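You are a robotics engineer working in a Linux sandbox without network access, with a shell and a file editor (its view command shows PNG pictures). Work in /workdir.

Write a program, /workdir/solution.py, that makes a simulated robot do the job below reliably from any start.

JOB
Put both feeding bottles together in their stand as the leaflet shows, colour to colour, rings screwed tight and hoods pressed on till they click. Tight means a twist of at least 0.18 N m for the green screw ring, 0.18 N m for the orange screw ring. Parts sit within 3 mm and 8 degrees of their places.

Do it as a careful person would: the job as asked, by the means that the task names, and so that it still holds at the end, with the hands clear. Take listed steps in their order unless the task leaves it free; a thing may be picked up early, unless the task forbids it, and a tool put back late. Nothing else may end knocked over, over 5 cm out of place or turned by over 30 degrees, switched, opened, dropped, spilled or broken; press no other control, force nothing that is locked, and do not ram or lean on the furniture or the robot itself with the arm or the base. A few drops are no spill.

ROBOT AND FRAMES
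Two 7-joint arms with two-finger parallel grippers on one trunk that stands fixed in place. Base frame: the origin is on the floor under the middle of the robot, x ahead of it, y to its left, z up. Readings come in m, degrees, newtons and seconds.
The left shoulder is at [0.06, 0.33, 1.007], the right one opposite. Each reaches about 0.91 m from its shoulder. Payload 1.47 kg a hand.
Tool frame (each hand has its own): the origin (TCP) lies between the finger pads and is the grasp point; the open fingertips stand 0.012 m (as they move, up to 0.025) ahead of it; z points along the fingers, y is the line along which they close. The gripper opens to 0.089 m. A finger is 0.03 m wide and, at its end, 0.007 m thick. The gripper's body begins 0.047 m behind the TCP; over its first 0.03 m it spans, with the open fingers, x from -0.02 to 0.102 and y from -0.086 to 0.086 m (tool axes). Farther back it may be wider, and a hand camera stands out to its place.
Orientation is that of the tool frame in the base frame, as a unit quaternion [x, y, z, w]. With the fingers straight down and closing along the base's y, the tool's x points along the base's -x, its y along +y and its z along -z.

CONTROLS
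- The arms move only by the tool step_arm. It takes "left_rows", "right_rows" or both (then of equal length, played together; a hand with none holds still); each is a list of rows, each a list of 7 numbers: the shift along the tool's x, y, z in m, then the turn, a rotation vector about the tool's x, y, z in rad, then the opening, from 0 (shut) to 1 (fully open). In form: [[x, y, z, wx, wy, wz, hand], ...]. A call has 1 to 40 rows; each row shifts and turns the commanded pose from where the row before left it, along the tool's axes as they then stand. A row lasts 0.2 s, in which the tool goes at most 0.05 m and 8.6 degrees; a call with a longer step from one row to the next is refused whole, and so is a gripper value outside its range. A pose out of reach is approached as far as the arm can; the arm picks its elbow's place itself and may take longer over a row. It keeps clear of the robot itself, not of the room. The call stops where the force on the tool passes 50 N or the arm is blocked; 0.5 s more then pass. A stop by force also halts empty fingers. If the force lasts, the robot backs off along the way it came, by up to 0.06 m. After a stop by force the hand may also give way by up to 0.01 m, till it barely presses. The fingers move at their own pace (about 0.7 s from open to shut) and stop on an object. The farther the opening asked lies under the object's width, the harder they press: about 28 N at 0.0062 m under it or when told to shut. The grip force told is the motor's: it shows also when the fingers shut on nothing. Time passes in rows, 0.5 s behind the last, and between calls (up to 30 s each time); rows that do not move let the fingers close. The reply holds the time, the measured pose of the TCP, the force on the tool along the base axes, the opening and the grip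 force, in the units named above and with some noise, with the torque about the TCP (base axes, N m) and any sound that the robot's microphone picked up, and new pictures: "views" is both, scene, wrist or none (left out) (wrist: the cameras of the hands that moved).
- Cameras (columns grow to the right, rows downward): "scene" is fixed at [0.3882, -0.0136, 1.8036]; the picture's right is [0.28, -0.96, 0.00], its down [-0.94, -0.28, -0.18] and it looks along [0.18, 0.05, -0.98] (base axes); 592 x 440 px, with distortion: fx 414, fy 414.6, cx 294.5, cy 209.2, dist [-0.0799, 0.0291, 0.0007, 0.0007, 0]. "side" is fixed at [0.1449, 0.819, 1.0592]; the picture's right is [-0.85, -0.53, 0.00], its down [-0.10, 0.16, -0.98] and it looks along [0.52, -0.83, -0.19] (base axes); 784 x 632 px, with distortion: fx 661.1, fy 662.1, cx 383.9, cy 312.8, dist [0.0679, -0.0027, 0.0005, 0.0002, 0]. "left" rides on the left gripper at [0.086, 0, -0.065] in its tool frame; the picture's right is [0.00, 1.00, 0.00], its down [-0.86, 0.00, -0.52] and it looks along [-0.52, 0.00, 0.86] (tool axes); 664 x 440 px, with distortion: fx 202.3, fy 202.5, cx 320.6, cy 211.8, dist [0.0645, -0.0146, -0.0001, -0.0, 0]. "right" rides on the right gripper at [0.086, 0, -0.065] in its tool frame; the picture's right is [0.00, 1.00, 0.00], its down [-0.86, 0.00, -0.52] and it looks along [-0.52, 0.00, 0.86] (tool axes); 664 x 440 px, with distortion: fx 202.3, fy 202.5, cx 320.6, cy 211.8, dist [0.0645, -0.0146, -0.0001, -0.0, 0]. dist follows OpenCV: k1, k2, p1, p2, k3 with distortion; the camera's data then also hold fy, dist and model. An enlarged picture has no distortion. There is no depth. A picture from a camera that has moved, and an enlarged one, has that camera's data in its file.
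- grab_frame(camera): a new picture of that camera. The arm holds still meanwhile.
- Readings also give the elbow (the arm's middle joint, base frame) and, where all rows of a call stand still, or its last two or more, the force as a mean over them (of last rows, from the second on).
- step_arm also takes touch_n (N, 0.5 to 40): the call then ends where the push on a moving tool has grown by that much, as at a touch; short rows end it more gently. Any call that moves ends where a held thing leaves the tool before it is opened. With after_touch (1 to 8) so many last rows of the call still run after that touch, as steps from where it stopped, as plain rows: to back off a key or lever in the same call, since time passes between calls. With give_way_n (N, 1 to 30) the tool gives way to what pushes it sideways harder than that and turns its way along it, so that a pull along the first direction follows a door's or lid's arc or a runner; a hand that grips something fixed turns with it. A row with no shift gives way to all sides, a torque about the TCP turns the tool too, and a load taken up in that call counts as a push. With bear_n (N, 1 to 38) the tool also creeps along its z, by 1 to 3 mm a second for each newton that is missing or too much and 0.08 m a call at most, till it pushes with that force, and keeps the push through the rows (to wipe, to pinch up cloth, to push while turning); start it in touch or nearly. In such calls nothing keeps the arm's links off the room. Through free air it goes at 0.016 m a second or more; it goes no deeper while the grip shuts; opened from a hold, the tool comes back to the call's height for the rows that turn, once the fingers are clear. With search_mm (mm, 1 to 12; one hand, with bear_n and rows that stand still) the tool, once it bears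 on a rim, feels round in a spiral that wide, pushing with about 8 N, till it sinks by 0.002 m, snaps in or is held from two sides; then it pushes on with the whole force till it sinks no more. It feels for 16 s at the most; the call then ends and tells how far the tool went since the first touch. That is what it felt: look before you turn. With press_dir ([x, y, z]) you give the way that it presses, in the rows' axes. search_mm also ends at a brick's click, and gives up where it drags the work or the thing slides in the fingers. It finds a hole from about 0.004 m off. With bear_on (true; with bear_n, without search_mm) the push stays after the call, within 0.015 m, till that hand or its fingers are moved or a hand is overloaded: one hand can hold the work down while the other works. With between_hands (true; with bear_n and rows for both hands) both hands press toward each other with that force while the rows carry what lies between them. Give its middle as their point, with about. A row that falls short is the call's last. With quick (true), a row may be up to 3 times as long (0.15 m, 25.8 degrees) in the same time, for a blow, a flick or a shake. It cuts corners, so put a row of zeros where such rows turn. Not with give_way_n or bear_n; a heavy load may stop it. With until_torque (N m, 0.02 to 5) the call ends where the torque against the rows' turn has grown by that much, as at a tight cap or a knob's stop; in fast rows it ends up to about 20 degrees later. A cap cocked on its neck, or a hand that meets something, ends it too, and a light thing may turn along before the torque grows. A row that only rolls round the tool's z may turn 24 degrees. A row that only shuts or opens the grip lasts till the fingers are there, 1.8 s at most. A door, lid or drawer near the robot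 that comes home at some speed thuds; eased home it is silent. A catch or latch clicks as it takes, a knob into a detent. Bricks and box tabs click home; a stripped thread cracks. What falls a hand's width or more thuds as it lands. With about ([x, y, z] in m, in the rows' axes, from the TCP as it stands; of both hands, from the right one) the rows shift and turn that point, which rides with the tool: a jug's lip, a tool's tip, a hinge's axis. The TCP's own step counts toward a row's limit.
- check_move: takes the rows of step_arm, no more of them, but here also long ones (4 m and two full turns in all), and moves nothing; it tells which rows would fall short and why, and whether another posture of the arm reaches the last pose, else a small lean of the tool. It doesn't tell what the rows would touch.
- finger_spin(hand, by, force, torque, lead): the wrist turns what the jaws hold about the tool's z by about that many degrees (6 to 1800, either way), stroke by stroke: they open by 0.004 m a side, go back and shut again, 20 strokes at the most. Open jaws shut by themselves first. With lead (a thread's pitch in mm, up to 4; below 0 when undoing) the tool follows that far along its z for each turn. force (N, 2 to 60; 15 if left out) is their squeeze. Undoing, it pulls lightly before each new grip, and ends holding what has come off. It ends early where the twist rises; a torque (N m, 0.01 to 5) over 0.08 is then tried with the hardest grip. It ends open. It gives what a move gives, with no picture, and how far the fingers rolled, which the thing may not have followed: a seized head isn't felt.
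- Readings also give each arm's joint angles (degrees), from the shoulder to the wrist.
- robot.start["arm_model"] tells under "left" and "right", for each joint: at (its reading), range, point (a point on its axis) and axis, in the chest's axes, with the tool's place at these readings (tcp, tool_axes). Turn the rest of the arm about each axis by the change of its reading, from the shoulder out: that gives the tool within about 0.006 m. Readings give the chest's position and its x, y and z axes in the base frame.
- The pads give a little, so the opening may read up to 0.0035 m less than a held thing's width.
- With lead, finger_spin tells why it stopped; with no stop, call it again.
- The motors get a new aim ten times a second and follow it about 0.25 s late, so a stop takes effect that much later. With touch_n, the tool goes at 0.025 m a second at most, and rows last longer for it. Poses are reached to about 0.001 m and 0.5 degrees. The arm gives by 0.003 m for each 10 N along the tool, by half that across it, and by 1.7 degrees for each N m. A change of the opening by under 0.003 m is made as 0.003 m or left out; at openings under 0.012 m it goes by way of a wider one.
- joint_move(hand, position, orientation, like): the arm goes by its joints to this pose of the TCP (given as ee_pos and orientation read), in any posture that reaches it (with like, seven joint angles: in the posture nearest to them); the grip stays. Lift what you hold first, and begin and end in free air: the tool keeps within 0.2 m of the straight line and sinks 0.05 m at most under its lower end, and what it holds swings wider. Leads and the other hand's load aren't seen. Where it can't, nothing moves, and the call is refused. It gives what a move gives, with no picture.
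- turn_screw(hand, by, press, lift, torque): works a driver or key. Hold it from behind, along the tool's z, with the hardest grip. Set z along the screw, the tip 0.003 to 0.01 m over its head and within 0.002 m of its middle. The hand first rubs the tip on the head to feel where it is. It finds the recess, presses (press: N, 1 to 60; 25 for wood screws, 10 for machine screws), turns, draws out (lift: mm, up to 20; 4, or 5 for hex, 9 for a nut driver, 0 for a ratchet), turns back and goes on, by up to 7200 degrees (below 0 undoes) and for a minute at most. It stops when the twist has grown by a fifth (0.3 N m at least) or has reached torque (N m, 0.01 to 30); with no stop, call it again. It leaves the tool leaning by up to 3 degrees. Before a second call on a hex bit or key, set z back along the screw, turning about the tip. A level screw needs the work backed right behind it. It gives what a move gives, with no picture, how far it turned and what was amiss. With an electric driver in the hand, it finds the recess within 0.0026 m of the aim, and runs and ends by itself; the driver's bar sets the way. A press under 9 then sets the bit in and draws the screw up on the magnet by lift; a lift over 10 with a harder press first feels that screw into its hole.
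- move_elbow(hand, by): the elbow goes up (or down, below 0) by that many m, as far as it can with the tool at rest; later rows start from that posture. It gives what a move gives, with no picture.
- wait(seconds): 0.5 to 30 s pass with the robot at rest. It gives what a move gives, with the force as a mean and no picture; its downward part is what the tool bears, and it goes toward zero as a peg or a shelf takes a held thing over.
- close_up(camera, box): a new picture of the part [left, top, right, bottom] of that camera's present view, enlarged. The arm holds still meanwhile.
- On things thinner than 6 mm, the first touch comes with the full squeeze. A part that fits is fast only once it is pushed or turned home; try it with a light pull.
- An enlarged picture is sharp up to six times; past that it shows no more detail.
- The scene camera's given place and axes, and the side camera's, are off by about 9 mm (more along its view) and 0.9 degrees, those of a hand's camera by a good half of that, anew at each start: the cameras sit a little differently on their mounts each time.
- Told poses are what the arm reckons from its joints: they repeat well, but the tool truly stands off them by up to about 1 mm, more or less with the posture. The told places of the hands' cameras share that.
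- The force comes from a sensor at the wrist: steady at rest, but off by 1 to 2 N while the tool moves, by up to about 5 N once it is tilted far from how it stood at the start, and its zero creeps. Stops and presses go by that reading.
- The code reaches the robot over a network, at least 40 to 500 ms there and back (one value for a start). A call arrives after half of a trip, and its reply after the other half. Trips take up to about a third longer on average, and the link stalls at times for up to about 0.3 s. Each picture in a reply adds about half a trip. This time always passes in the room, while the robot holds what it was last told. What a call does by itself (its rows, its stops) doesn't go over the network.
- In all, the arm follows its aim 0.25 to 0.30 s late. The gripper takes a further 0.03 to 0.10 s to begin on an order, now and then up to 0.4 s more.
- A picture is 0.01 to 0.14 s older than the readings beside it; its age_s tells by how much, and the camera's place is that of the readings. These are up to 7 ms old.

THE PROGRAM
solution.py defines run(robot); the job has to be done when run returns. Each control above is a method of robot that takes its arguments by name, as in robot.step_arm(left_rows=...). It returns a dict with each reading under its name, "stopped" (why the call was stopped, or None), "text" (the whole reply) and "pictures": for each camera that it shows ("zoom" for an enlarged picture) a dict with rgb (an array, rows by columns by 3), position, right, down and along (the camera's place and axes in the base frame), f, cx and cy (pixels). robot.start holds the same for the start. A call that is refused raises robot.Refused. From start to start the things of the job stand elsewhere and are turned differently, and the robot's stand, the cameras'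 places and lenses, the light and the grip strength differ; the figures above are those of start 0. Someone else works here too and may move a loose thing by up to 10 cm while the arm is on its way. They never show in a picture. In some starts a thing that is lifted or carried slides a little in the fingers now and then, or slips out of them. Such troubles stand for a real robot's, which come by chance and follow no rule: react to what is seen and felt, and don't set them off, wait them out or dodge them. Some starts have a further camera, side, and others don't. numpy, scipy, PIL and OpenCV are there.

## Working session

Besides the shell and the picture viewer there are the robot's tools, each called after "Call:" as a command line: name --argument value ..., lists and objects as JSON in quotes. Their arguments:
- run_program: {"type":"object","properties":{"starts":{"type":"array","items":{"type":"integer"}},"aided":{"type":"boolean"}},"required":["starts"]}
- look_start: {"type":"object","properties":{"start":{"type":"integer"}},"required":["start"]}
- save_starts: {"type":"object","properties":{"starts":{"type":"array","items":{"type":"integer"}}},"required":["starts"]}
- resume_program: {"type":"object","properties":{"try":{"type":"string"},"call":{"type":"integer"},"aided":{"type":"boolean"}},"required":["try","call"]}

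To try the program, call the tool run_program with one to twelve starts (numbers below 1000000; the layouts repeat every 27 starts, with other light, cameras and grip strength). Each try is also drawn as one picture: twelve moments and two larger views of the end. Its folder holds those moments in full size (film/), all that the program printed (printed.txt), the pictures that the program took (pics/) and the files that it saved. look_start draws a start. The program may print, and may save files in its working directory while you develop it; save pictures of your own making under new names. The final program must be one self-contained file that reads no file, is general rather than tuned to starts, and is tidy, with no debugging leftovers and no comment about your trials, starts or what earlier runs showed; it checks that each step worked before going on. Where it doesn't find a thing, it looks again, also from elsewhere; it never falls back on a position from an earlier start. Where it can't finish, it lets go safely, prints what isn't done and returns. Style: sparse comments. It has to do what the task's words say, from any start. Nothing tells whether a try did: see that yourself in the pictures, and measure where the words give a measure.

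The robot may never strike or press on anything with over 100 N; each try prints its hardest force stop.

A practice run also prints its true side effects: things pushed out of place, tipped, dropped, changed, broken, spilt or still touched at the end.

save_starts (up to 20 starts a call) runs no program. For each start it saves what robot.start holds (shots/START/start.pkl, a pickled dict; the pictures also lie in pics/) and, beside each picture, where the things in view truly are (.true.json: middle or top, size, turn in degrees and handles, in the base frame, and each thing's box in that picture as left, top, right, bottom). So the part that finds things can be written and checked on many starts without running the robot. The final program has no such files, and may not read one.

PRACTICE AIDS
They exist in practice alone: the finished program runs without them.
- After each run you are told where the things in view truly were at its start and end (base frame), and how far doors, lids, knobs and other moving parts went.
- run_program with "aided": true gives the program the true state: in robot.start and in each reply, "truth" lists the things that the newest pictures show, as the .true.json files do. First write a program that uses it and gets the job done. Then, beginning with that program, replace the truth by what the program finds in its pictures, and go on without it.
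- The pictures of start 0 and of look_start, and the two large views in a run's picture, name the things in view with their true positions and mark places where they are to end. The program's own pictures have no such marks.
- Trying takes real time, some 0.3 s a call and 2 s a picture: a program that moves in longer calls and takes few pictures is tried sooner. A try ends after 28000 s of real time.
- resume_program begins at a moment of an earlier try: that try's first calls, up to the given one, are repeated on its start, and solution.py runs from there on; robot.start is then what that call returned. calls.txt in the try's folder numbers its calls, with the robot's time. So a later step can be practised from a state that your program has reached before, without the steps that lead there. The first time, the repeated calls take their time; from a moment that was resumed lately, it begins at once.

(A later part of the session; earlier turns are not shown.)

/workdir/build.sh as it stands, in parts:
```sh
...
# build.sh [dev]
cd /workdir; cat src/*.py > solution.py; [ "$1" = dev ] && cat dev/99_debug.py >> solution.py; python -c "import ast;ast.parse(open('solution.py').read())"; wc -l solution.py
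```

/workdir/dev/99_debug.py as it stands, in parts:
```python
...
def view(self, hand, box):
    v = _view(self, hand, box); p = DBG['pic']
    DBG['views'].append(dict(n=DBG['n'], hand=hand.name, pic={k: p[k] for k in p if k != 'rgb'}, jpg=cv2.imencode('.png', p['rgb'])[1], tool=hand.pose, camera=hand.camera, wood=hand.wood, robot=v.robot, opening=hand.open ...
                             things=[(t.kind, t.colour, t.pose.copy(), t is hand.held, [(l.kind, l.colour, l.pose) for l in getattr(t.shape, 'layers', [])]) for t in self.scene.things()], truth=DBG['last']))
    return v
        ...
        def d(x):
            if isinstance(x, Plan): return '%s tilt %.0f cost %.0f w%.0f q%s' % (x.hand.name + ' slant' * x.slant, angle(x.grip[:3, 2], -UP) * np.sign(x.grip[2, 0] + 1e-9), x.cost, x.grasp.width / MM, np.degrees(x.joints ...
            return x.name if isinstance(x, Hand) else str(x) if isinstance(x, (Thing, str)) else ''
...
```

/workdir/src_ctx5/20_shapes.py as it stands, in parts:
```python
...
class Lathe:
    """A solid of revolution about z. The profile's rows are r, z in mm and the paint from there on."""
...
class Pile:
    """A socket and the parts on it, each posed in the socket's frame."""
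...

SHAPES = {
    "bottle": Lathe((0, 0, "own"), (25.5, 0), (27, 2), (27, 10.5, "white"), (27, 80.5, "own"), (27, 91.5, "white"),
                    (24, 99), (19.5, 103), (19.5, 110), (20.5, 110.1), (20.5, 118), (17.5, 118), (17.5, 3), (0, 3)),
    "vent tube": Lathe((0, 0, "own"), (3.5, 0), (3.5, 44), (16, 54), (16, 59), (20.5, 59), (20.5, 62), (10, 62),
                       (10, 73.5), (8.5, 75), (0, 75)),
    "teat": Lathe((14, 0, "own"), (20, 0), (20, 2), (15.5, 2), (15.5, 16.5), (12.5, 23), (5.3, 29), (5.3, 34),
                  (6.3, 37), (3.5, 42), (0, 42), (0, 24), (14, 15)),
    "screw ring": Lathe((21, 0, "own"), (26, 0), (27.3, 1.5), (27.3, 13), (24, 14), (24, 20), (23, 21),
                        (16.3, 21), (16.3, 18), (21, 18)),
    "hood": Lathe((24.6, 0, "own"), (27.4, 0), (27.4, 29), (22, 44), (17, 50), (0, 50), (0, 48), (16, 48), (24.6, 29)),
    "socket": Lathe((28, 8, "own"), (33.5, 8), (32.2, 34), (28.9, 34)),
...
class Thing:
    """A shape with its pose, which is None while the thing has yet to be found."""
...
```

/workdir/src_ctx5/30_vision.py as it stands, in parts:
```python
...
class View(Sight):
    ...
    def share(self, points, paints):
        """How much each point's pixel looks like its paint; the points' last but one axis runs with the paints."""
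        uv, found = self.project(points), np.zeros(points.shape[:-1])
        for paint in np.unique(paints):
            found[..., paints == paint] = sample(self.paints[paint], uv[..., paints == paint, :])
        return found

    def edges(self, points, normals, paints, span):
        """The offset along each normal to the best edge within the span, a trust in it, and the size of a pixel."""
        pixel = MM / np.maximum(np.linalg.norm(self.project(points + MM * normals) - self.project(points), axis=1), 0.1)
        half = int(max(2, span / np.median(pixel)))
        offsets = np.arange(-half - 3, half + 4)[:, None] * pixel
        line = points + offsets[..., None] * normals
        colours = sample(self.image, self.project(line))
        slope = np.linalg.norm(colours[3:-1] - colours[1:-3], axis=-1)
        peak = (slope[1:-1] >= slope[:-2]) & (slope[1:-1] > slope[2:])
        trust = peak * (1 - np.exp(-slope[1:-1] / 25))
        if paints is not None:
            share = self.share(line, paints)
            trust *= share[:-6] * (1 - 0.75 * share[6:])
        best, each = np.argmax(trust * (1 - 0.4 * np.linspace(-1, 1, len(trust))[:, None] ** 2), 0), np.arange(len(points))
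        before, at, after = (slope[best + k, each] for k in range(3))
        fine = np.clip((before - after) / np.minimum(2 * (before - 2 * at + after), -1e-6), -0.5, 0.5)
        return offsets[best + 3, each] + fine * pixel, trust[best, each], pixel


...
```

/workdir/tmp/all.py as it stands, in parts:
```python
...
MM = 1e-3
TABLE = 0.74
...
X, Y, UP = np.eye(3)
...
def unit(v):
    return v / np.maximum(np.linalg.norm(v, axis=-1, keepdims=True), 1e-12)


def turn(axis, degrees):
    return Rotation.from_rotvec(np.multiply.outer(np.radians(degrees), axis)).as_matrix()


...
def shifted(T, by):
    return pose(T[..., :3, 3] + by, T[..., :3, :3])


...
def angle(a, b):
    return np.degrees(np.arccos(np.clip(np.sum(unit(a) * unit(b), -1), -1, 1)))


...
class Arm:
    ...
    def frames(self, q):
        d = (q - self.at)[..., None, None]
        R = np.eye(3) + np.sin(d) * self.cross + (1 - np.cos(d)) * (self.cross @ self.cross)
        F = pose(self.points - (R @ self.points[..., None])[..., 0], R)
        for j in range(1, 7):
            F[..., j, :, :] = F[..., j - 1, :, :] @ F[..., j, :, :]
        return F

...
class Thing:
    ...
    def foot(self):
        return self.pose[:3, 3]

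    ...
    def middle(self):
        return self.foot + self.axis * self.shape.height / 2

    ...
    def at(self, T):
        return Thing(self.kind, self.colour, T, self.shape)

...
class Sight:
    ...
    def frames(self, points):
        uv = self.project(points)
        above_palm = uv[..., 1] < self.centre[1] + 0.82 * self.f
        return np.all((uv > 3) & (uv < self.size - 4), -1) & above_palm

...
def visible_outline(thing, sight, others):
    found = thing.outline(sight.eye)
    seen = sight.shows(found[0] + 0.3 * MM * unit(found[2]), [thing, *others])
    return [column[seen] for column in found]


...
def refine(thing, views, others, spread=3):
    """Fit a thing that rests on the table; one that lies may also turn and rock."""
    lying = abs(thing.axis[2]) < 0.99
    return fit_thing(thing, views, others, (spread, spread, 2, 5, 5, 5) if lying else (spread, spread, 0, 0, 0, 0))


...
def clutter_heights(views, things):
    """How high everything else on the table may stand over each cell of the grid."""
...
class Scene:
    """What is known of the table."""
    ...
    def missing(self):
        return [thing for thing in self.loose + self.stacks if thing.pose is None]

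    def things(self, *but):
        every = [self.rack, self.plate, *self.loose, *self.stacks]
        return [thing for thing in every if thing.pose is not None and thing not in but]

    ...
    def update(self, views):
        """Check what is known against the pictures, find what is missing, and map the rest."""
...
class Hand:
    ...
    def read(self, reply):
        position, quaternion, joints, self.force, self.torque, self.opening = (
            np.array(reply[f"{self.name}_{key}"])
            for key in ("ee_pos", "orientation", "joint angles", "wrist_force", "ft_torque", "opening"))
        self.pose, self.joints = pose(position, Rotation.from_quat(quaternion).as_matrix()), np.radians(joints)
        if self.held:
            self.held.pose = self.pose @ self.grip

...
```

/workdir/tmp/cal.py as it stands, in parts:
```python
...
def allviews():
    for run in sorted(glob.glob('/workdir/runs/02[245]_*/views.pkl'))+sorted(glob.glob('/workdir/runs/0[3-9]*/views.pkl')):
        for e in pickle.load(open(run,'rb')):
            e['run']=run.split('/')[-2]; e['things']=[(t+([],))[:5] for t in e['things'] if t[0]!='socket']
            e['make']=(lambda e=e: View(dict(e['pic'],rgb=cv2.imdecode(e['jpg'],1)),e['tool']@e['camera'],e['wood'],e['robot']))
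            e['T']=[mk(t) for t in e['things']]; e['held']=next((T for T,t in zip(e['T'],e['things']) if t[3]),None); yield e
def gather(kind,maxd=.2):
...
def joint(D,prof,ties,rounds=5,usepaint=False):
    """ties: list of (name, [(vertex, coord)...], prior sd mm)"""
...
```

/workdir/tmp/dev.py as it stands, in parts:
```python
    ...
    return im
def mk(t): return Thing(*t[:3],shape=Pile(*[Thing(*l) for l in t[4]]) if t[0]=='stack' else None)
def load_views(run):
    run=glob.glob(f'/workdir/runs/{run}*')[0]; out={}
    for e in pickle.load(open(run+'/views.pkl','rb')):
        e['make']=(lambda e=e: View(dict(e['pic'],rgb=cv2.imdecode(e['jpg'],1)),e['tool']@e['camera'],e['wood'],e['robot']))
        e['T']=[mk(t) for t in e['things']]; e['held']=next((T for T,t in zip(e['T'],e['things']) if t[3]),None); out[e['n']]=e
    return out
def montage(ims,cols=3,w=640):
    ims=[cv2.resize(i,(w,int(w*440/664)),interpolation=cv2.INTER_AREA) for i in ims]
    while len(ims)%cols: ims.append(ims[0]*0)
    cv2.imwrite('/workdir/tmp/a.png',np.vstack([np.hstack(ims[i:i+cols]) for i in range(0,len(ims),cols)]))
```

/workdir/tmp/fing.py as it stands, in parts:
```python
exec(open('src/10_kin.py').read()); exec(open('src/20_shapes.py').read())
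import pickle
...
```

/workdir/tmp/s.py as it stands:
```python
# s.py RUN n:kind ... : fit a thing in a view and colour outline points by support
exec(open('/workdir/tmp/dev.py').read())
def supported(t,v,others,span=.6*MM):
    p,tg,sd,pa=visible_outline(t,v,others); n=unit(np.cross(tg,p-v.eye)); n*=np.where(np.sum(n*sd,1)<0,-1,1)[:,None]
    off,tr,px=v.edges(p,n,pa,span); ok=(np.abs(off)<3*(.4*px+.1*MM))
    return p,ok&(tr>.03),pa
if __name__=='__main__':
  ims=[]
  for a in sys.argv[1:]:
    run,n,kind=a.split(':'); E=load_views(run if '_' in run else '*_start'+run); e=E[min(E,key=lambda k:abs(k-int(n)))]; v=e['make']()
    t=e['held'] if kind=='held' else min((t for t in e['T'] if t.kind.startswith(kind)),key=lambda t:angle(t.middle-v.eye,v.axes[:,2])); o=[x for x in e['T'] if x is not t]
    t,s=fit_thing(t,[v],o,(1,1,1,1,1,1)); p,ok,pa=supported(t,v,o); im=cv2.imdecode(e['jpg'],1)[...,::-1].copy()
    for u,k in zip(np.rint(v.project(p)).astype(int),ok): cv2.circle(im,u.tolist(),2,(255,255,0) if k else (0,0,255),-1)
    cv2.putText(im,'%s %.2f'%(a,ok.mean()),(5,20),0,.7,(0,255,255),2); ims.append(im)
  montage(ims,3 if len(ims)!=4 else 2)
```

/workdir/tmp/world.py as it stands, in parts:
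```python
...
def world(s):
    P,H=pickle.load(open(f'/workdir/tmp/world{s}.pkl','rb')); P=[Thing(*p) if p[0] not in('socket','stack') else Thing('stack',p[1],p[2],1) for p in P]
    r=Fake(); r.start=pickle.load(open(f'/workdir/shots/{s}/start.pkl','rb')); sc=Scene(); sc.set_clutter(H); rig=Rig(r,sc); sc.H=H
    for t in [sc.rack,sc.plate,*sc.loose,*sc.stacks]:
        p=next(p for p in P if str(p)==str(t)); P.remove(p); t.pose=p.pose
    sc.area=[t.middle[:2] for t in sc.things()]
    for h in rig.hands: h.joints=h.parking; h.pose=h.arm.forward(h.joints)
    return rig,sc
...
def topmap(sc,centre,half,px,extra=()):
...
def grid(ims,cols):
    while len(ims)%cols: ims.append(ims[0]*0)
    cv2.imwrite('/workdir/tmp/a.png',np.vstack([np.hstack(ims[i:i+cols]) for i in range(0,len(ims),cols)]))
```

```bash
cd /workdir; python - <<'E'
import re
s=open('src/20_shapes.py').read()
s=s.replace('''Lathe((0, 0, "own"), (3.5, 0), (3.5, 44), (16, 54), (16, 59), (20.5, 59), (20.5, 62), (10, 62),
                       (10, 73.5), (8.5, 75), (0, 75)),''','''Lathe((0, 0, "own"), (3.3, 0), (4, 1), (4, 43.6), (16.5, 53.8), (16.5, 59), (20.4, 59), (20.4, 62.4),
                       (10.5, 62.4), (10.5, 71.8), (9, 74.4), (0, 74.4)),''')
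open('src/20_shapes.py','w').write(s)
E
cat > tmp/t25.py <<'E'
exec(open('/workdir/tmp/cal.py').read())
D=gather('teat',.25); print('teat',len(D),np.mean([d[3] for d in D]))
prof=[(14,0,"own"),(20,0),(20,2),(15.5,2),(15.5,16.5),(12.5,23),(5.3,29),(5.3,34),(6.3,37),(3.5,42),(0,42),(0,24),(14,15)]
ties=[('fr',[(1,0),(2,0)],.2),('fz',[(2,1),(3,1)],1),('b0',[(3,0)],1),('b1',[(4,0)],1),('z1',[(4,1)],2),('b2',[(5,0)],1),('z2',[(5,1)],2),('n0',[(6,0)],1),('z3',[(6,1)],2),('n1',[(7,0)],1),('n2',[(8,0)],1),('z5',[(8,1)],1),('tr',[(9,0)],1),('top',[(9,1),(10,1)],.3)]
joint(D,prof,ties,5); print([(d[4],round(float(d[3]),2)) for d in D if d[3]<.7])
D=gather('screw ring',.22); print('ring',len(D),np.mean([d[3] for d in D]))
prof=[(21,0,"own"),(26,0),(27.3,1.5),(27.3,13),(24,14),(24,20),(23,21),(16.3,21),(16.3,18),(21,18)]
ties=[('r0',[(1,0)],1),('R',[(2,0),(3,0)],.2),('z0',[(2,1)],1),('z1',[(3,1)],1),('r1',[(4,0),(5,0)],1),('z2',[(4,1)],1),('z3',[(5,1)],1),('rt',[(6,0)],1),('top',[(6,1),(7,1)],.3),('hole',[(7,0),(8,0)],1),('zi',[(8,1),(9,1)],1)]
joint(D,prof,ties,5); print([(d[4],round(float(d[3]),2)) for d in D if d[3]<.7])
D=gather('hood',.22); print('hood',len(D),np.mean([d[3] for d in D]))
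prof=[(24.6,0,"own"),(27.4,0),(27.4,29),(22,44),(17,50),(0,50),(0,48),(16,48),(24.6,29)]
ties=[('R0',[(1,0)],.3),('R1',[(2,0)],.3),('z1',[(2,1)],2),('r2',[(3,0)],1),('z2',[(3,1)],2),('rt',[(4,0)],1),('top',[(4,1),(5,1)],.3)]
joint(D,prof,ties,5); print([(d[4],round(float(d[3]),2)) for d in D if d[3]<.7])
D=gather('bottle',.22); print('bottle',len(D),np.mean([d[3] for d in D]))
prof=[(0,0,"own"),(25.5,0),(27,2),(27,10.5,"white"),(27,80.5,"own"),(27,91.5,"white"),(24,99),(19.5,103),(19.5,110),(20.5,110.1),(20.5,118),(17.5,118),(17.5,3),(0,3)]
ties=[('R',[(2,0),(3,0),(4,0),(5,0)],.1),('z0',[(3,1)],1),('b0',[(4,1)],1),('b1',[(5,1)],1),('r2',[(6,0)],1),('z2',[(6,1)],1),('rn',[(7,0),(8,0)],1),('zn',[(7,1)],1),('rt',[(9,0),(10,0)],1),('top',[(10,1),(11,1)],.1),('ri',[(11,0),(12,0)],1)]
joint(D,prof,ties,5); print([(d[4],round(float(d[3]),2)) for d in D if d[3]<.7])
E
time python tmp/t25.py
```

```text
teat 41 0.8507710729645392
sup 0.85 fr 20.2 fz 1.7 b0 15.6 b1 15.6 z1 15.3 b2 13.1 z2 21.0 n0 5.1 z3 29.0 n1 5.8 n2 6.3 z5 36.8 tr 3.8 top 41.7
sup 0.89 fr 20.2 fz 1.7 b0 15.6 b1 15.6 z1 15.3 b2 13.3 z2 20.4 n0 5.1 z3 29.3 n1 5.7 n2 6.3 z5 37.2 tr 4.0 top 41.8
sup 0.89 fr 20.3 fz 1.7 b0 15.6 b1 15.6 z1 15.3 b2 13.4 z2 20.2 n0 4.8 z3 29.8 n1 5.8 n2 6.3 z5 37.4 tr 4.0 top 41.8
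sup 0.89 fr 20.2 fz 1.8 b0 15.6 b1 15.6 z1 15.4 b2 13.2 z2 20.4 n0 4.7 z3 29.8 n1 5.7 n2 6.3 z5 37.5 tr 4.1 top 41.9
sup 0.88 fr 20.2 fz 1.9 b0 15.7 b1 15.5 z1 15.5 b2 13.0 z2 20.9 n0 4.7 z3 29.8 n1 5.6 n2 6.3 z5 37.6 tr 4.1 top 41.9
sd [0.04 0.25 0.05 0.03 0.15 0.3  0.57 0.22 0.63 0.11 0.04 0.24 0.2  0.26]
[('62:230', 0.62), ('79:188', 0.69), ('79:190', 0.7)]
ring 52 0.9245558040672222
sup 0.92 r0 26.0 R 27.4 z0 0.9 z1 12.3 r1 24.1 z2 14.0 z3 19.3 rt 22.5 top 21.0 hole 16.4 zi 17.8
sup 0.93 r0 26.0 R 27.4 z0 0.9 z1 12.2 r1 24.2 z2 14.0 z3 19.0 rt 22.5 top 21.0 hole 16.5 zi 17.7
sup 0.93 r0 26.0 R 27.4 z0 0.9 z1 12.2 r1 24.2 z2 14.0 z3 18.9 rt 22.6 top 20.9 hole 16.5 zi 17.6
sup 0.93 r0 26.0 R 27.4 z0 0.8 z1 12.1 r1 24.2 z2 14.0 z3 18.9 rt 22.6 top 20.8 hole 16.5 zi 17.6
sup 0.94 r0 26.0 R 27.4 z0 0.8 z1 12.1 r1 24.1 z2 14.0 z3 18.9 rt 22.6 top 20.8 hole 16.5 zi 17.6
sd [1.   0.03 0.11 0.1  0.03 1.   0.09 0.1  0.11 0.03 0.07]
[]
hood 0 nan
sup nan R0 27.4 R1 27.4 z1 29.0 r2 22.0 z2 44.0 rt 17.0 top 50.0
sup nan R0 27.4 R1 27.4 z1 29.0 r2 22.0 z2 44.0 rt 17.0 top 50.0
sup nan R0 27.4 R1 27.4 z1 29.0 r2 22.0 z2 44.0 rt 17.0 top 50.0
sup nan R0 27.4 R1 27.4 z1 29.0 r2 22.0 z2 44.0 rt 17.0 top 50.0
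sup nan R0 27.4 R1 27.4 z1 29.0 r2 22.0 z2 44.0 rt 17.0 top 50.0
sd [0.3 0.3 2.  1.  2.  1.  0.3]
[]
bottle 85 0.715326861034666
sup 0.71 R 27.0 z0 10.0 b0 79.9 b1 90.9 r2 24.7 z2 97.9 rn 19.6 zn 103.1 rt 20.6 top 117.9 ri 17.0
sup 0.74 R 27.0 z0 10.3 b0 79.8 b1 90.8 r2 24.8 z2 97.7 rn 19.6 zn 103.0 rt 20.6 top 117.9 ri 17.0
sup 0.74 R 27.0 z0 10.5 b0 79.7 b1 90.7 r2 24.9 z2 97.6 rn 19.5 zn 103.0 rt 20.7 top 117.9 ri 17.0
sup 0.74 R 27.0 z0 10.6 b0 79.7 b1 90.8 r2 24.9 z2 97.7 rn 19.6 zn 102.8 rt 20.7 top 117.9 ri 17.0
sup 0.74 R 27.0 z0 10.7 b0 79.7 b1 90.9 r2 24.9 z2 97.7 rn 19.6 zn 103.0 rt 20.7 top 117.9 ri 17.0
sd [0.02 0.14 0.07 0.11 0.14 0.38 0.13 0.88 0.02 0.06 0.02]
[('55:51', 0.68), ('55:77', 0.67), ('56:93', 0.69), ('57:121', 0.68), ('58:50', 0.7), ('58:75', 0.66), ('59:73', 0.69), ('59:91', 0.68), ('60:180', 0.54), ('60:209', 0.58), ('60:263', 0.52), ('60:288', 0.55), ('61:93', 0.62), ('61:117', 0.7), ('62:180', 0.69), ('62:202', 0.67), ('62:205', 0.63), ('62:207', 0.56), ('62:209', 0.69), ('62:262', 0.53), ('t9:123', 0.65), ('t9:284', 0.56), ('t9:310', 0.54), ('t9:313', 0.57), ('t9:313', 0.67), ('79:85', 0.67), ('82:87', 0.66)]
numpy/_core/fromnumeric.py:3860: RuntimeWarning: Mean of empty slice.
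  return _methods._mean(a, axis=axis, dtype=dtype,
numpy/_core/_methods.py:144: RuntimeWarning: invalid value encountered in scalar divide
  ret = ret.dtype.type(ret / rcount)

real	0m35.711s
user	0m34.330s
sys	0m0.926s
```

```bash
cd /workdir; python - <<'E'
s=open('src/20_shapes.py').read()
a=s.index('SHAPES = {'); b=s.index('    "hood": Lathe')
s=s[:a]+'''SHAPES = {
    "bottle": Lathe((0, 0, "own"), (25.5, 0), (27, 2), (27, 10.5, "white"), (27, 79.8, "own"), (27, 91, "white"),
                    (24.9, 97.7), (19.6, 103), (19.6, 110), (20.7, 110.1), (20.7, 118), (17, 118), (17, 3), (0, 3)),
    "vent tube": Lathe((0, 0, "own"), (3.3, 0), (4, 1), (4, 43.6), (16.5, 53.8), (16.5, 59), (20.4, 59), (20.4, 62.4),
                       (10.5, 62.4), (10.5, 71.8), (9, 74.4), (0, 74.4)),
    "teat": Lathe((14, 0, "own"), (20.2, 0), (20.2, 1.9), (15.6, 1.9), (15.6, 15.4), (13.2, 20.6), (5, 29.5), (5.7, 34),
                  (6.3, 37.5), (4, 42), (0, 42), (0, 24), (14, 15)),
    "screw ring": Lathe((21, 0, "own"), (26, 0), (27.4, 1), (27.4, 12.2), (24.1, 14), (24.1, 19), (22.6, 21),
                        (16.5, 21), (16.5, 17.7), (21, 17.7)),
'''+s[b:]
open('src/20_shapes.py','w').write(s)
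s=open('src/30_vision.py').read()
s=s.replace("trust *= share[:-6] * (1 - 0.75 * share[6:])","trust *= 0.08 + 0.92 * share[:-6] * (1 - 0.75 * share[6:])")
open('src/30_vision.py','w').write(s)
s=open('dev/99_debug.py').read()
s=s.replace("cv2.imencode('.png', p['rgb'])[1]","cv2.imencode('.jpg', p['rgb'], [cv2.IMWRITE_JPEG_QUALITY, 95, cv2.IMWRITE_JPEG_SAMPLING_FACTOR, cv2.IMWRITE_JPEG_SAMPLING_FACTOR_444])[1]")
open('dev/99_debug.py','w').write(s)
s=open('tmp/dev.py').read()
s=s.replace("shape=Pile(*[Thing(*l) for l in t[4]])","shape=Pile(*[Thing(*l) for l in t[4]])")
open('tmp/dev.py','w').write(s)
E
python -c "import cv2;print(cv2.__version__, cv2.IMWRITE_JPEG_SAMPLING_FACTOR_444)"
grep -h "stack sup" runs/024_start79/printed.txt runs/024_start90/printed.txt | awk '{printf "%s:%s ",$1,$6}'; python tmp/s.py 79:174:stack 79:199:stack 79:240:stack 90:157:stack 79:190:teat 79:196:held
```

```text
4.12.0 1118481
68:0.84 71:0.91 94:0.85 97:0.84 124:0.87 127:0.69 127:0.69 174:0.77 177:0.74 199:0.65 199:0.64 202:0.64 202:0.65 226:0.65 226:0.65 229:0.66 229:0.65 255:0.61 255:0.60 258:0.64 258:0.64 69:0.75 72:0.89 95:0.93 98:0.90 126:0.83 129:0.76 157:0.76 160:0.77 184:0.69 184:0.69 244:0.70 247:0.73 
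```

View /workdir/tmp/a.png

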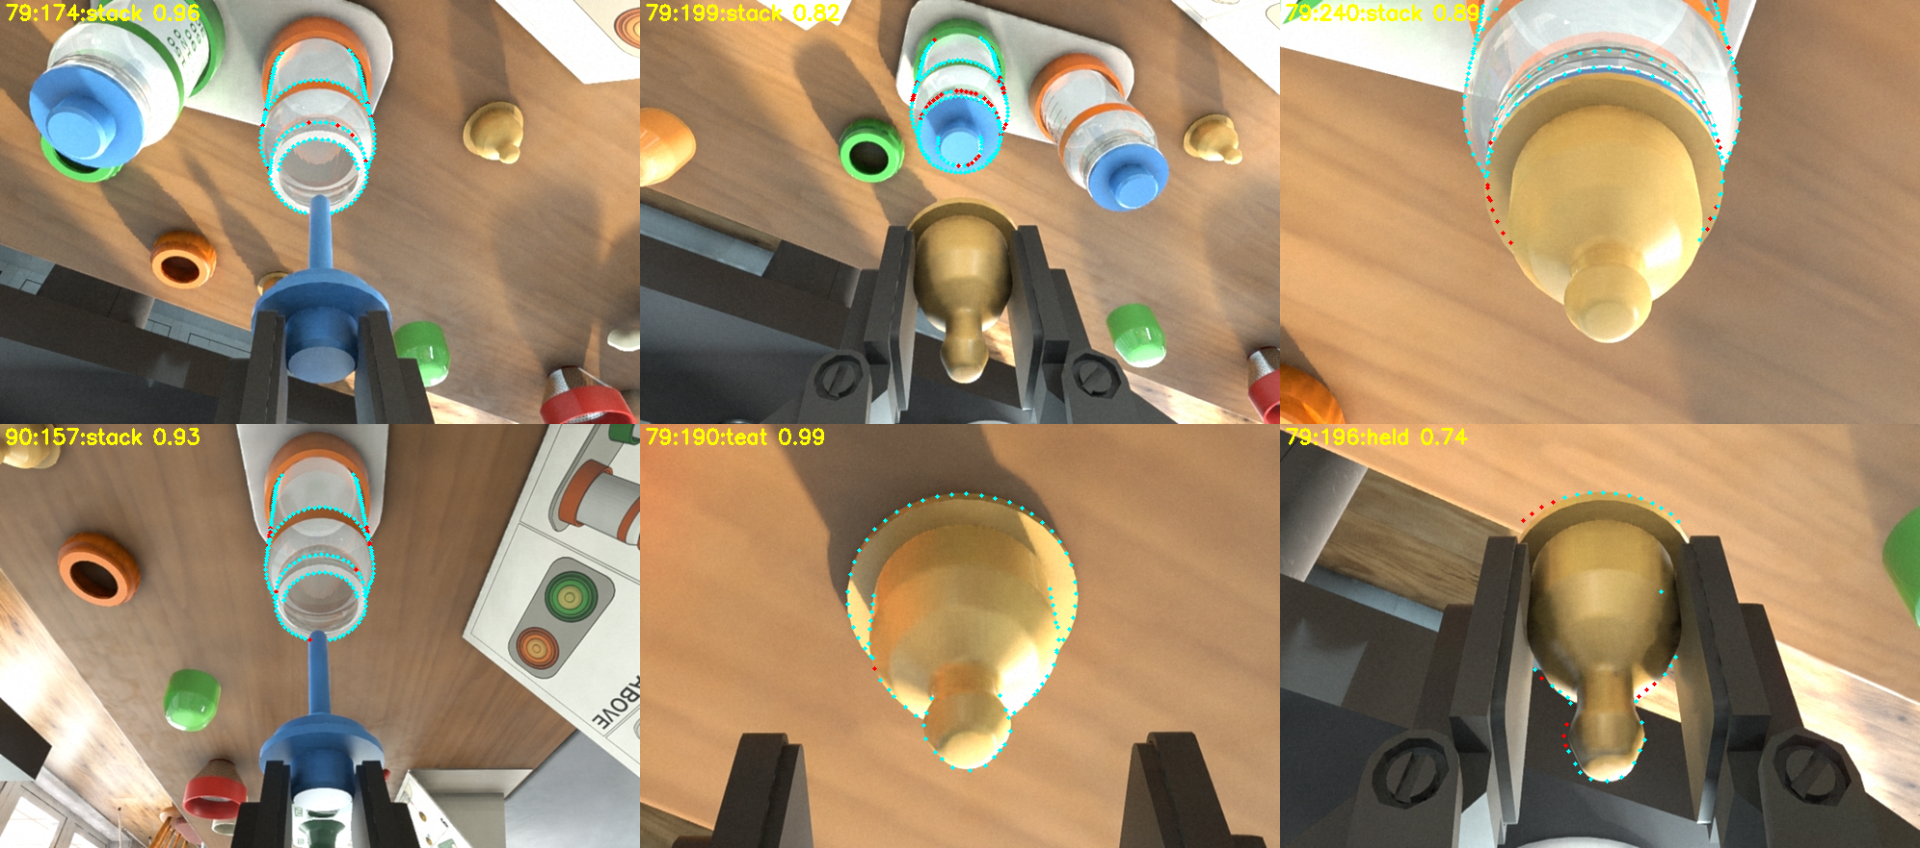

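```bash
cd /workdir; cat > tmp/t26.py <<'E'
exec(open('/workdir/tmp/cal.py').read())
rng=np.random.default_rng(0); R=collections.defaultdict(lambda:([],[],[]))
for e in allviews():
    cam=e['tool']@e['camera']
    if e['pic']['f']<420: continue
    C=[t for t in e['T'] if t.kind not in('rack','plate') and t is not e['held'] and np.linalg.norm(t.middle-cam[:3,3])<.36]
    if not C: continue
    v=e['make'](); C=[t for t in C if v.frames(t.middle[None])[0]]
    if not C: continue
    t=min(C,key=lambda t:angle(t.middle-v.eye,v.axes[:,2]*0+unit(np.r_[(v.size/2-v.centre)/v.f,1]@v.axes.T))); o=[x for x in e['T'] if x is not t]
    if t.foot[2]>TABLE+.03 or len(visible_outline(t,v,o)[0])<25: continue
    f,s=refine(t,[v],o); f,s=refine(f,[v],o); k=t.kind+(str(len(t.shape.layers)) if t.kind=='stack' else ''); R[k][0].append(s)
    if s<.6: print(e['run'],e['n'],t,round(s,2),end='; ')
    d=turn(UP,rng.uniform(0,360))[:,0]
    g,s2=refine(f.at(shifted(f.pose,d*.003)),[v],o); R[k][2].append(np.linalg.norm(g.middle-f.middle)/MM)
    g,s2=refine(f.at(shifted(f.pose,d*rng.uniform(.008,.04))),[v],o)
    if np.linalg.norm(g.middle-f.middle)>.003: R[k][1].append(s2)
print()
for k,(a,b,c) in R.items(): print(k,len(a),'true',np.percentile(a,(0,10,50)),'false',np.percentile(b or [0],(50,90,100)),'conv',np.percentile(c,(50,90,100)))
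E
time python tmp/t26.py
```

```text
022_start54 135 blue vent tube 0.22; 022_start55 116 orange bottle 0.0; 022_start55 119 green bottle 0.49; 022_start56 150 green bottle 0.14; 022_start56 152 green bottle 0.18; 022_start56 192 orange bottle 0.47; 022_start56 204 orange bottle 0.51; 022_start56 206 orange bottle 0.47; 022_start56 208 orange bottle 0.56; 022_start56 224 orange bottle 0.44; 022_start56 226 orange bottle 0.23; 022_start60 164 orange bottle 0.55; 022_start61 107 blue vent tube 0.46; 022_start62 140 orange bottle 0.13; 022_start9 190 tan teat 0.0; 022_start9 240 orange screw ring 0.0; 022_start9 243 orange screw ring 0.08; 022_start9 245 orange screw ring 0.05; 022_start9 247 orange screw ring 0.1; 024_start79 118 orange screw ring 0.54; 
bottle 132 true [0.   0.62 0.93] false [0.24 0.45 0.78] conv [0.   0.3  5.18]
vent tube 55 true [0.22 0.88 0.97] false [0.22 0.41 0.53] conv [0.08 0.43 3.95]
hood 1 true [1. 1. 1.] false [0.42 0.42 0.42] conv [0.04 0.04 0.04]
teat 25 true [0.   0.81 0.9 ] false [0.21 0.3  0.47] conv [0.03 0.3  3.06]
screw ring 25 true [0.   0.09 0.93] false [0.17 0.34 0.42] conv [0.01 2.81 3.11]
stack2 8 true [0.81 0.86 0.94] false [0.33 0.64 0.69] conv [0.01 2.64 4.54]
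stack3 2 true [0.86 0.86 0.88] false [0.27 0.36 0.38] conv [0.01 0.01 0.01]
stack4 3 true [0.92 0.92 0.92] false [0.37 0.41 0.42] conv [0.01 0.11 0.13]
real	0m29.560s
user	0m29.309s
sys	0m0.236s
```

```bash
cd /workdir; for s in 78 81 85 84; do echo "== $s"; awk '/> add screw ring/{f=1} /> tighten/{f=0} f' runs/024_start$s/printed.txt | awk '/> seat/{g=1} /> (add|pick|survey|recover)/{g=0} g' | grep -E "stopped|fit|TROUBLE|> seat" | sed -E 's/\[.stopped in row ([0-9]+).*/TOUCH\1/; s/ +/ /g; s/screw ring/ring/; s/\. step_//' | awk '{k=$1 $2 $3 $4} k!=p && l{print l} {p=k;l=$0} END{print l}' | cut -c1-112 | head -24; done
```

```text
== 78
447 > seat left green stack
451 fit green ring sup 0.96 n 148 mv [-0.1 0. -0.2] 0.2 err [-0.3 -0.5 0.3] tilt 0.1/1
451 fit green stack sup 0.56 n 241 mv [-0.7 -0.7 -0. ] 0.0 err [ 0.2 -1.5 0. ] tilt 0.0/0
454 fit green ring sup 0.95 n 148 mv [-0.1 0. -0.1] 0.1 err [ 0.1 -0.9 -0. ] tilt 0.3/1
454 fit green stack sup 0.56 n 234 mv [ 0.2 0.1 -0. ] 0.0 err [ 0.4 -1.7 0. ] tilt 0.0/0
456  l 35 [764.1 154.8 899.1] F [0.3 0.2 0.1] Tz 0.01 op 54.8 27.9 TOUCH21
457 fit green ring sup 0.96 n 124 mv [ 0.1 0. -0.2] 0.6 err [ 0.1 -0.8 -0.4] tilt 0.7/1
458  l 18 [764.9 154.6 893.6] F [0.6 0.3 0.1] Tz 0.01 op 54.8 27.4 TOUCH12
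459 fit green ring sup 0.93 n 105 mv [-0.1 0.1 -0.4] 2.3 err [-0.4 -0.7 -0.9] tilt 2.2/2
460  l 12 [763.2 154.6 893.5] F [0.2 0.7 0. ] Tz -0.01 op 54.8 27.6 TOUCH6
461 fit green ring sup 0.92 n 105 mv [-0.1 0. 0.1] 0.9 err [-0.5 -1. -0.6] tilt 0.9/0
462  l 12 [764.8 154.9 893. ] F [ 0.4 0.2 -0.2] Tz 0.01 op 54.8 27.3 TOUCH7
463 fit green ring sup 0.96 n 106 mv [ 0. -0.1 -0.3] 4.3 err [ 0. -0.6 -1.2] tilt 4.1/3
463 !! TROUBLE the green ring did not go down onto its seat
465 > seat left green stack
468 fit green ring sup 0.92 n 152 mv [-0.1 0. 0. ] 0.9 err [-0.8 -0.7 -1.1] tilt 0.7/1
468 fit green stack sup 0.47 n 229 mv [-1.2 1.1 0. ] 0.0 err [ 0.1 -1.5 0. ] tilt 0.0/0
471 fit green ring sup 0.92 n 153 mv [ 0. 0. -0.] 0.4 err [-0.1 -1.4 -1.4] tilt 0.4/2
471 fit green stack sup 0.50 n 224 mv [-0.7 0.4 0. ] 0.0 err [ 0.4 -1.7 0. ] tilt 0.0/0
473  l 35 [762.5 154. 894.6] F [0.2 0.4 0.6] Tz -0.01 op 54.8 27.1 TOUCH28
474 fit green ring sup 0.87 n 115 mv [-0. 0.1 0. ] 0.4 err [-0.6 -0.7 -1.1] tilt 0.6/1
475  l 13 [762.4 153.6 893.7] F [-0.4 0.2 0.6] Tz 0.01 op 54.8 28.2 TOUCH6
476 fit green ring sup 0.89 n 114 mv [0.1 0.1 0.2] 0.2 err [-0.9 -0.9 -0.7] tilt 0.3/1
477  l 12 [762. 154.4 889.1] F [0.3 0.5 0.6] Tz 0.00 op 54.8 27.8 TOUCH11
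== 81
570 > seat left green stack
574 fit green ring sup 0.98 n 147 mv [ 0.1 -0. 0.1] 0.2 err [-0.2 -0.9 0.7] tilt 0.1/1
574 fit green stack sup 0.58 n 258 mv [ 0.4 -0.6 0. ] 0.0 err [-1.3 -0.4 0. ] tilt 0.0/0
577 fit green ring sup 0.96 n 147 mv [0. 0. 0.] 0.1 err [-0.4 -0.3 -0. ] tilt 0.1/1
577 fit green stack sup 0.58 n 237 mv [-0.3 -0.6 0. ] 0.0 err [-1.2 -0.5 0. ] tilt 0.0/0
579  l 35 [695.6 88.6 889. ] F [ 0.4 -0.6 -0.2] Tz 0.03 op 54.7 27.7 TOUCH32
580 fit green ring sup 0.89 n 102 mv [0.1 0. 0.1] 0.3 err [-0.4 -0.4 0.5] tilt 0.3/0
584 fit green ring sup 0.97 n 141 mv [0.7 0.3 1.3] 0.9 err [-0.5 -0.2 1.3] tilt 0.9/0
597 > seat left orange stack
601 fit orange ring sup 0.93 n 144 mv [ 0.1 -0.1 0.1] 0.1 err [-0.5 0.2 0.5] tilt 0.0/1
601 fit orange stack sup 0.54 n 259 mv [-0.4 0.5 -0. ] 0.0 err [0.8 0.7 0. ] tilt 0.0/0
604 fit orange ring sup 0.93 n 144 mv [0. 0. 0.] 0.0 err [-0.2 -0.1 1.1] tilt 0.1/1
604 fit orange stack sup 0.56 n 238 mv [ 0.2 -0.1 -0. ] 0.0 err [0.5 0.6 0. ] tilt 0.0/0
606  l 35 [696.2 -2.2 899.4] F [ 0.1 -0.4 -1. ] Tz 0.02 op 54.7 22.6 TOUCH21
607 fit orange ring sup 0.88 n 119 mv [ 0.1 -0. 0. ] 1.4 err [-0.3 -0.7 0.3] tilt 1.4/3
608  l 19 [696.3 -1.7 894.3] F [-0.2 -0.4 -1.2] Tz 0.01 op 54.7 22.3 TOUCH11
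609 fit orange ring sup 0.88 n 99 mv [ 0. 0. -0.] 0.7 err [-0.7 0. 0.1] tilt 1.1/2
610  l 13 [697.2 -1.2 890.1] F [ 0.6 -0.7 -0.7] Tz 0.01 op 54.7 22.5 TOUCH10
611 fit orange ring sup 0.86 n 97 mv [ 0.1 -0. -0. ] 0.1 err [-0.1 -0.4 0.8] tilt 0.4/0
615 fit orange ring sup 0.97 n 139 mv [0.6 0.9 0.9] 1.2 err [-0.9 0.6 0.9] tilt 1.2/0
== 85
371 > seat left green stack
375 fit green ring sup 0.99 n 144 mv [-0. 0. -0.] 0.3 err [0.6 0.2 0.7] tilt 0.2/1
375 fit green stack sup 0.52 n 252 mv [-0. -0.1 -0. ] 0.0 err [ 0.6 -0.3 0. ] tilt 0.0/0
378 fit green ring sup 0.97 n 144 mv [-0. 0. -0.] 0.2 err [0.6 0.2 0.7] tilt 0.2/1
378 fit green stack sup 0.58 n 236 mv [-0.2 0.5 -0. ] 0.0 err [ 0.8 -0.5 0. ] tilt 0.0/0
380  l 35 [633.1 95.1 890. ] F [ 0.1 -0.3 0.2] Tz 0.01 op 54.4 27.5 TOUCH32
381 fit green ring sup 0.93 n 100 mv [ 0.2 -0.1 0. ] 0.5 err [0.2 0.6 0.8] tilt 0.3/0
385 fit green ring sup 0.94 n 141 mv [ 0.1 -0.9 0.8] 1.2 err [ 0.4 -0.1 0.8] tilt 1.2/0
397 > seat left orange stack
401 fit orange ring sup 0.99 n 148 mv [ 0.1 -0. 0.1] 0.2 err [-0.1 0.1 0.7] tilt 0.2/1
401 fit orange stack sup 0.60 n 253 mv [-0.5 -0.5 0. ] 0.0 err [0.2 0.2 0. ] tilt 0.0/0
404 fit orange ring sup 0.97 n 148 mv [0. 0. 0.] 0.0 err [0.6 0.8 0.6] tilt 0.2/1
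404 fit orange stack sup 0.57 n 233 mv [-0.1 -0.2 0. ] 0.0 err [ 0.5 -0. 0. ] tilt 0.0/0
406  l 35 [671. 177.9 890.2] F [ 0.3 -0.1 0.3] Tz 0.01 op 54.8 27.2 TOUCH32
407 fit orange ring sup 0.95 n 100 mv [ 0.1 -0. -0.1] 0.7 err [0. 0.3 0.9] tilt 0.4/0
411 fit orange ring sup 0.99 n 141 mv [ 0.7 -0.4 1.2] 1.0 err [-0. 0.6 1.2] tilt 1.0/0
== 84
```

```bash
cd /workdir; cat > tmp/m.py <<'E'
# m.py RUN [k] : redo the k-th survey of a run offline and draw the map
exec(open('/workdir/tmp/world.py').read())
def surveys(run):
    E=load_views(run); S=[e for e in E.values() if abs(e['pic']['f']-202.3*664/440)<25 and e['tool'][2,3]>1.04]
    return [S[i:i+12] for i in range(0,len(S),12)]
def redo(S):
    sc=Scene(); old=list(S[-1]['T'])
    for t in [sc.rack,*sc.loose,*sc.stacks]:
        p=next((p for p in old if str(p)==str(t)),None)
        if p: old.remove(p); t.pose,t.shape=p.pose,p.shape
    if sc.stacks[0].pose is not None:
        for st in sc.stacks:
            for l in st.shape.layers[1:]: sc.loose.remove(next(t for t in sc.loose if t.pose is None and str(t)==str(l)))
    V=[e['make']() for e in S]; sc.update(V); sc.H=clutter_heights(V,sc.things()); return sc,V
if __name__=='__main__':
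    ims=[]
    for a in sys.argv[1:]:
        run,k=(a+':0').split(':')[:2]; S=surveys('*_start'+run)[int(k)]; t0=time.time(); sc,V=redo(S); print(a,S[0]['n'],'%.0fs'%(time.time()-t0),[str(t) for t in sc.missing()])
        ims.append(topmap(sc,(.66,0),(.4,.65),900))
    grid(ims,2)
E
python tmp/m.py 79 90 90:1 82; grep -h "TROUBLE" runs/024_start{79,90,80}/printed.txt | cut -c1-90 | uniq -f1 | head -20
```

```text
79 12 20s []
90 13 17s []
90:1 191 4s []
82 11 16s []
265   !! TROUBLE no hand can take the orange screw ring
187   !! TROUBLE the tan teat has slipped out
254   !! TROUBLE no hand can take the tan teat
```

View /workdir/tmp/a.png

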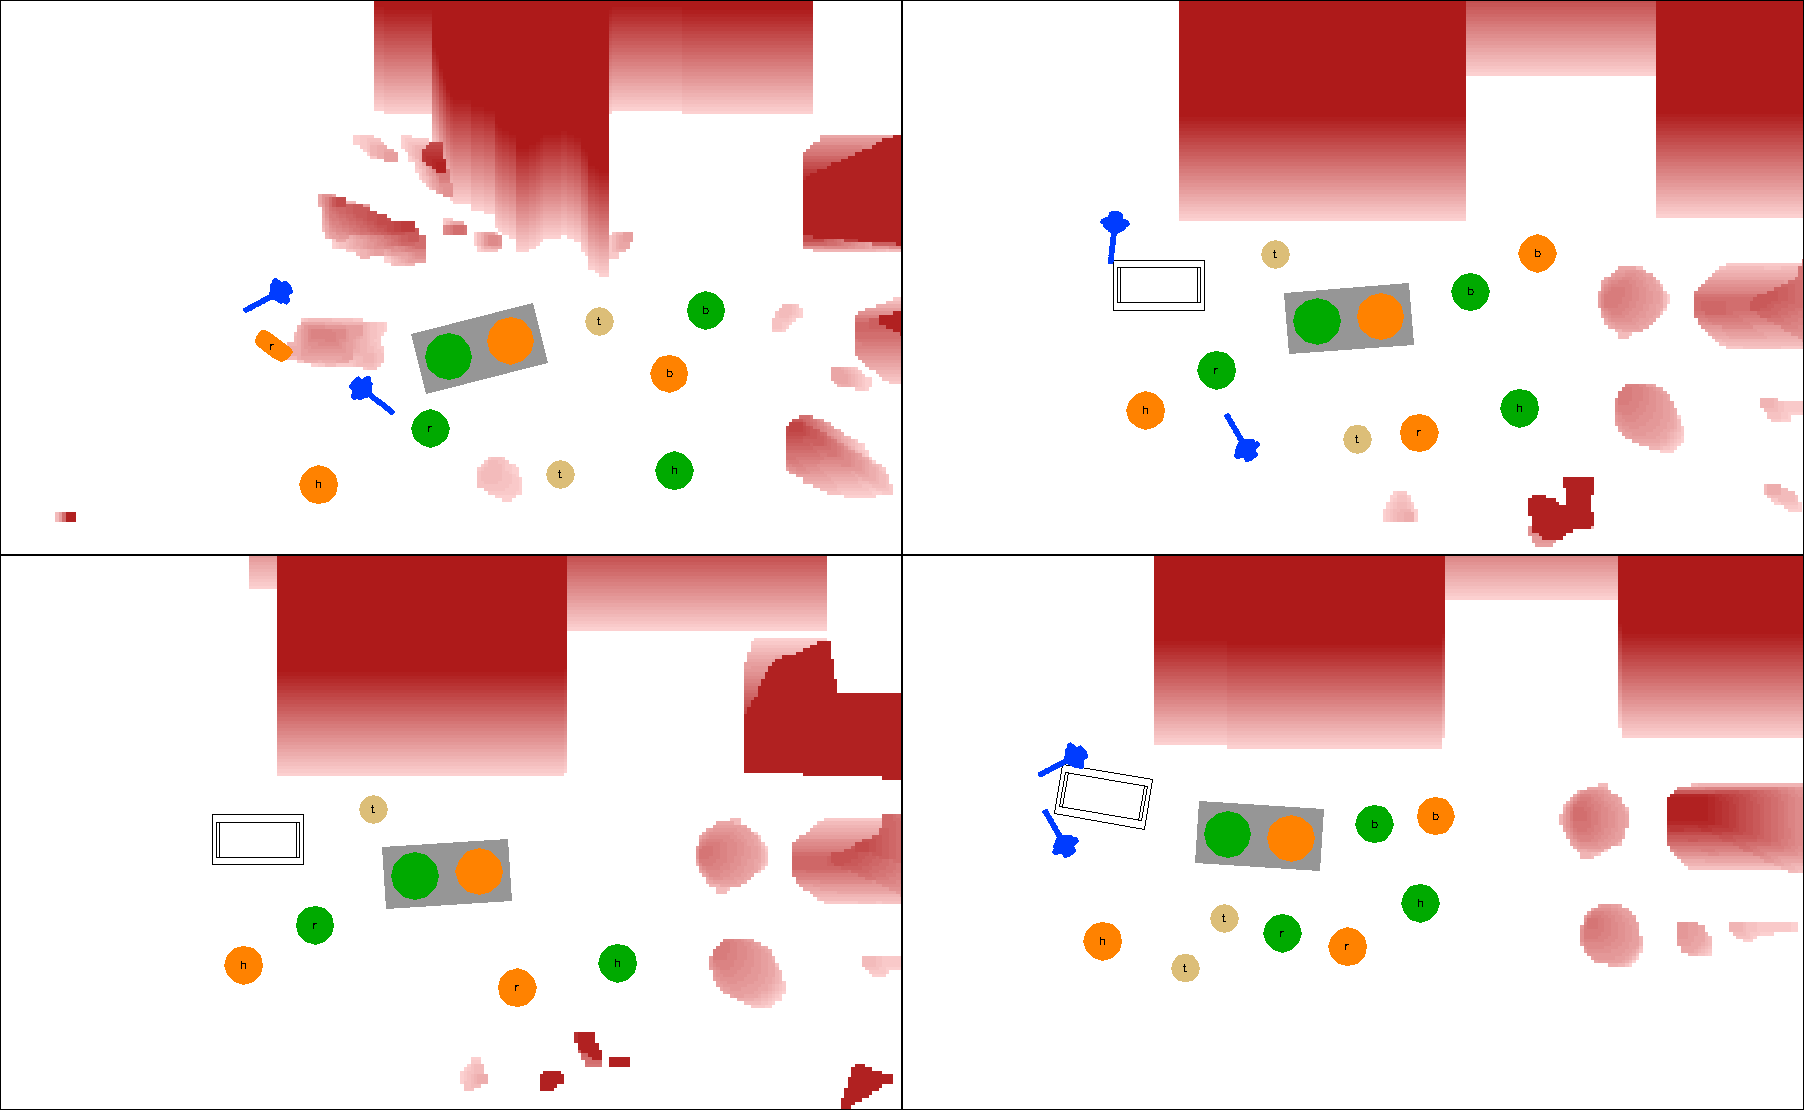

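```bash
cd /workdir; cat > tmp/p.py <<'E'
# p.py RUN k i j l: survey pictures and their paint classes
exec(open('/workdir/tmp/m.py').read().split("if __name__")[0])
def paintim(v):
    C=dict(COL,wood=(40,70,100),white=(255,255,255)); return np.clip(sum(v.paints[k][...,None]*np.array(C[k]) for k in v.paints),0,255).astype('u1')
if __name__=='__main__':
    S=surveys('*_start'+sys.argv[1])[int(sys.argv[2])]; V=[S[int(i)]['make']() for i in sys.argv[3:]]
    print([S[int(i)]['wood'] for i in sys.argv[3:]])
    montage([v.image[...,::-1].astype('u1') for v in V]+[paintim(v) for v in V],len(V))
E
python tmp/p.py 79 0 2 4 9
```

```text
[array([0.14, 0.23], dtype=float32), array([0.14, 0.23], dtype=float32), array([0.17, 0.23], dtype=float32)]
```

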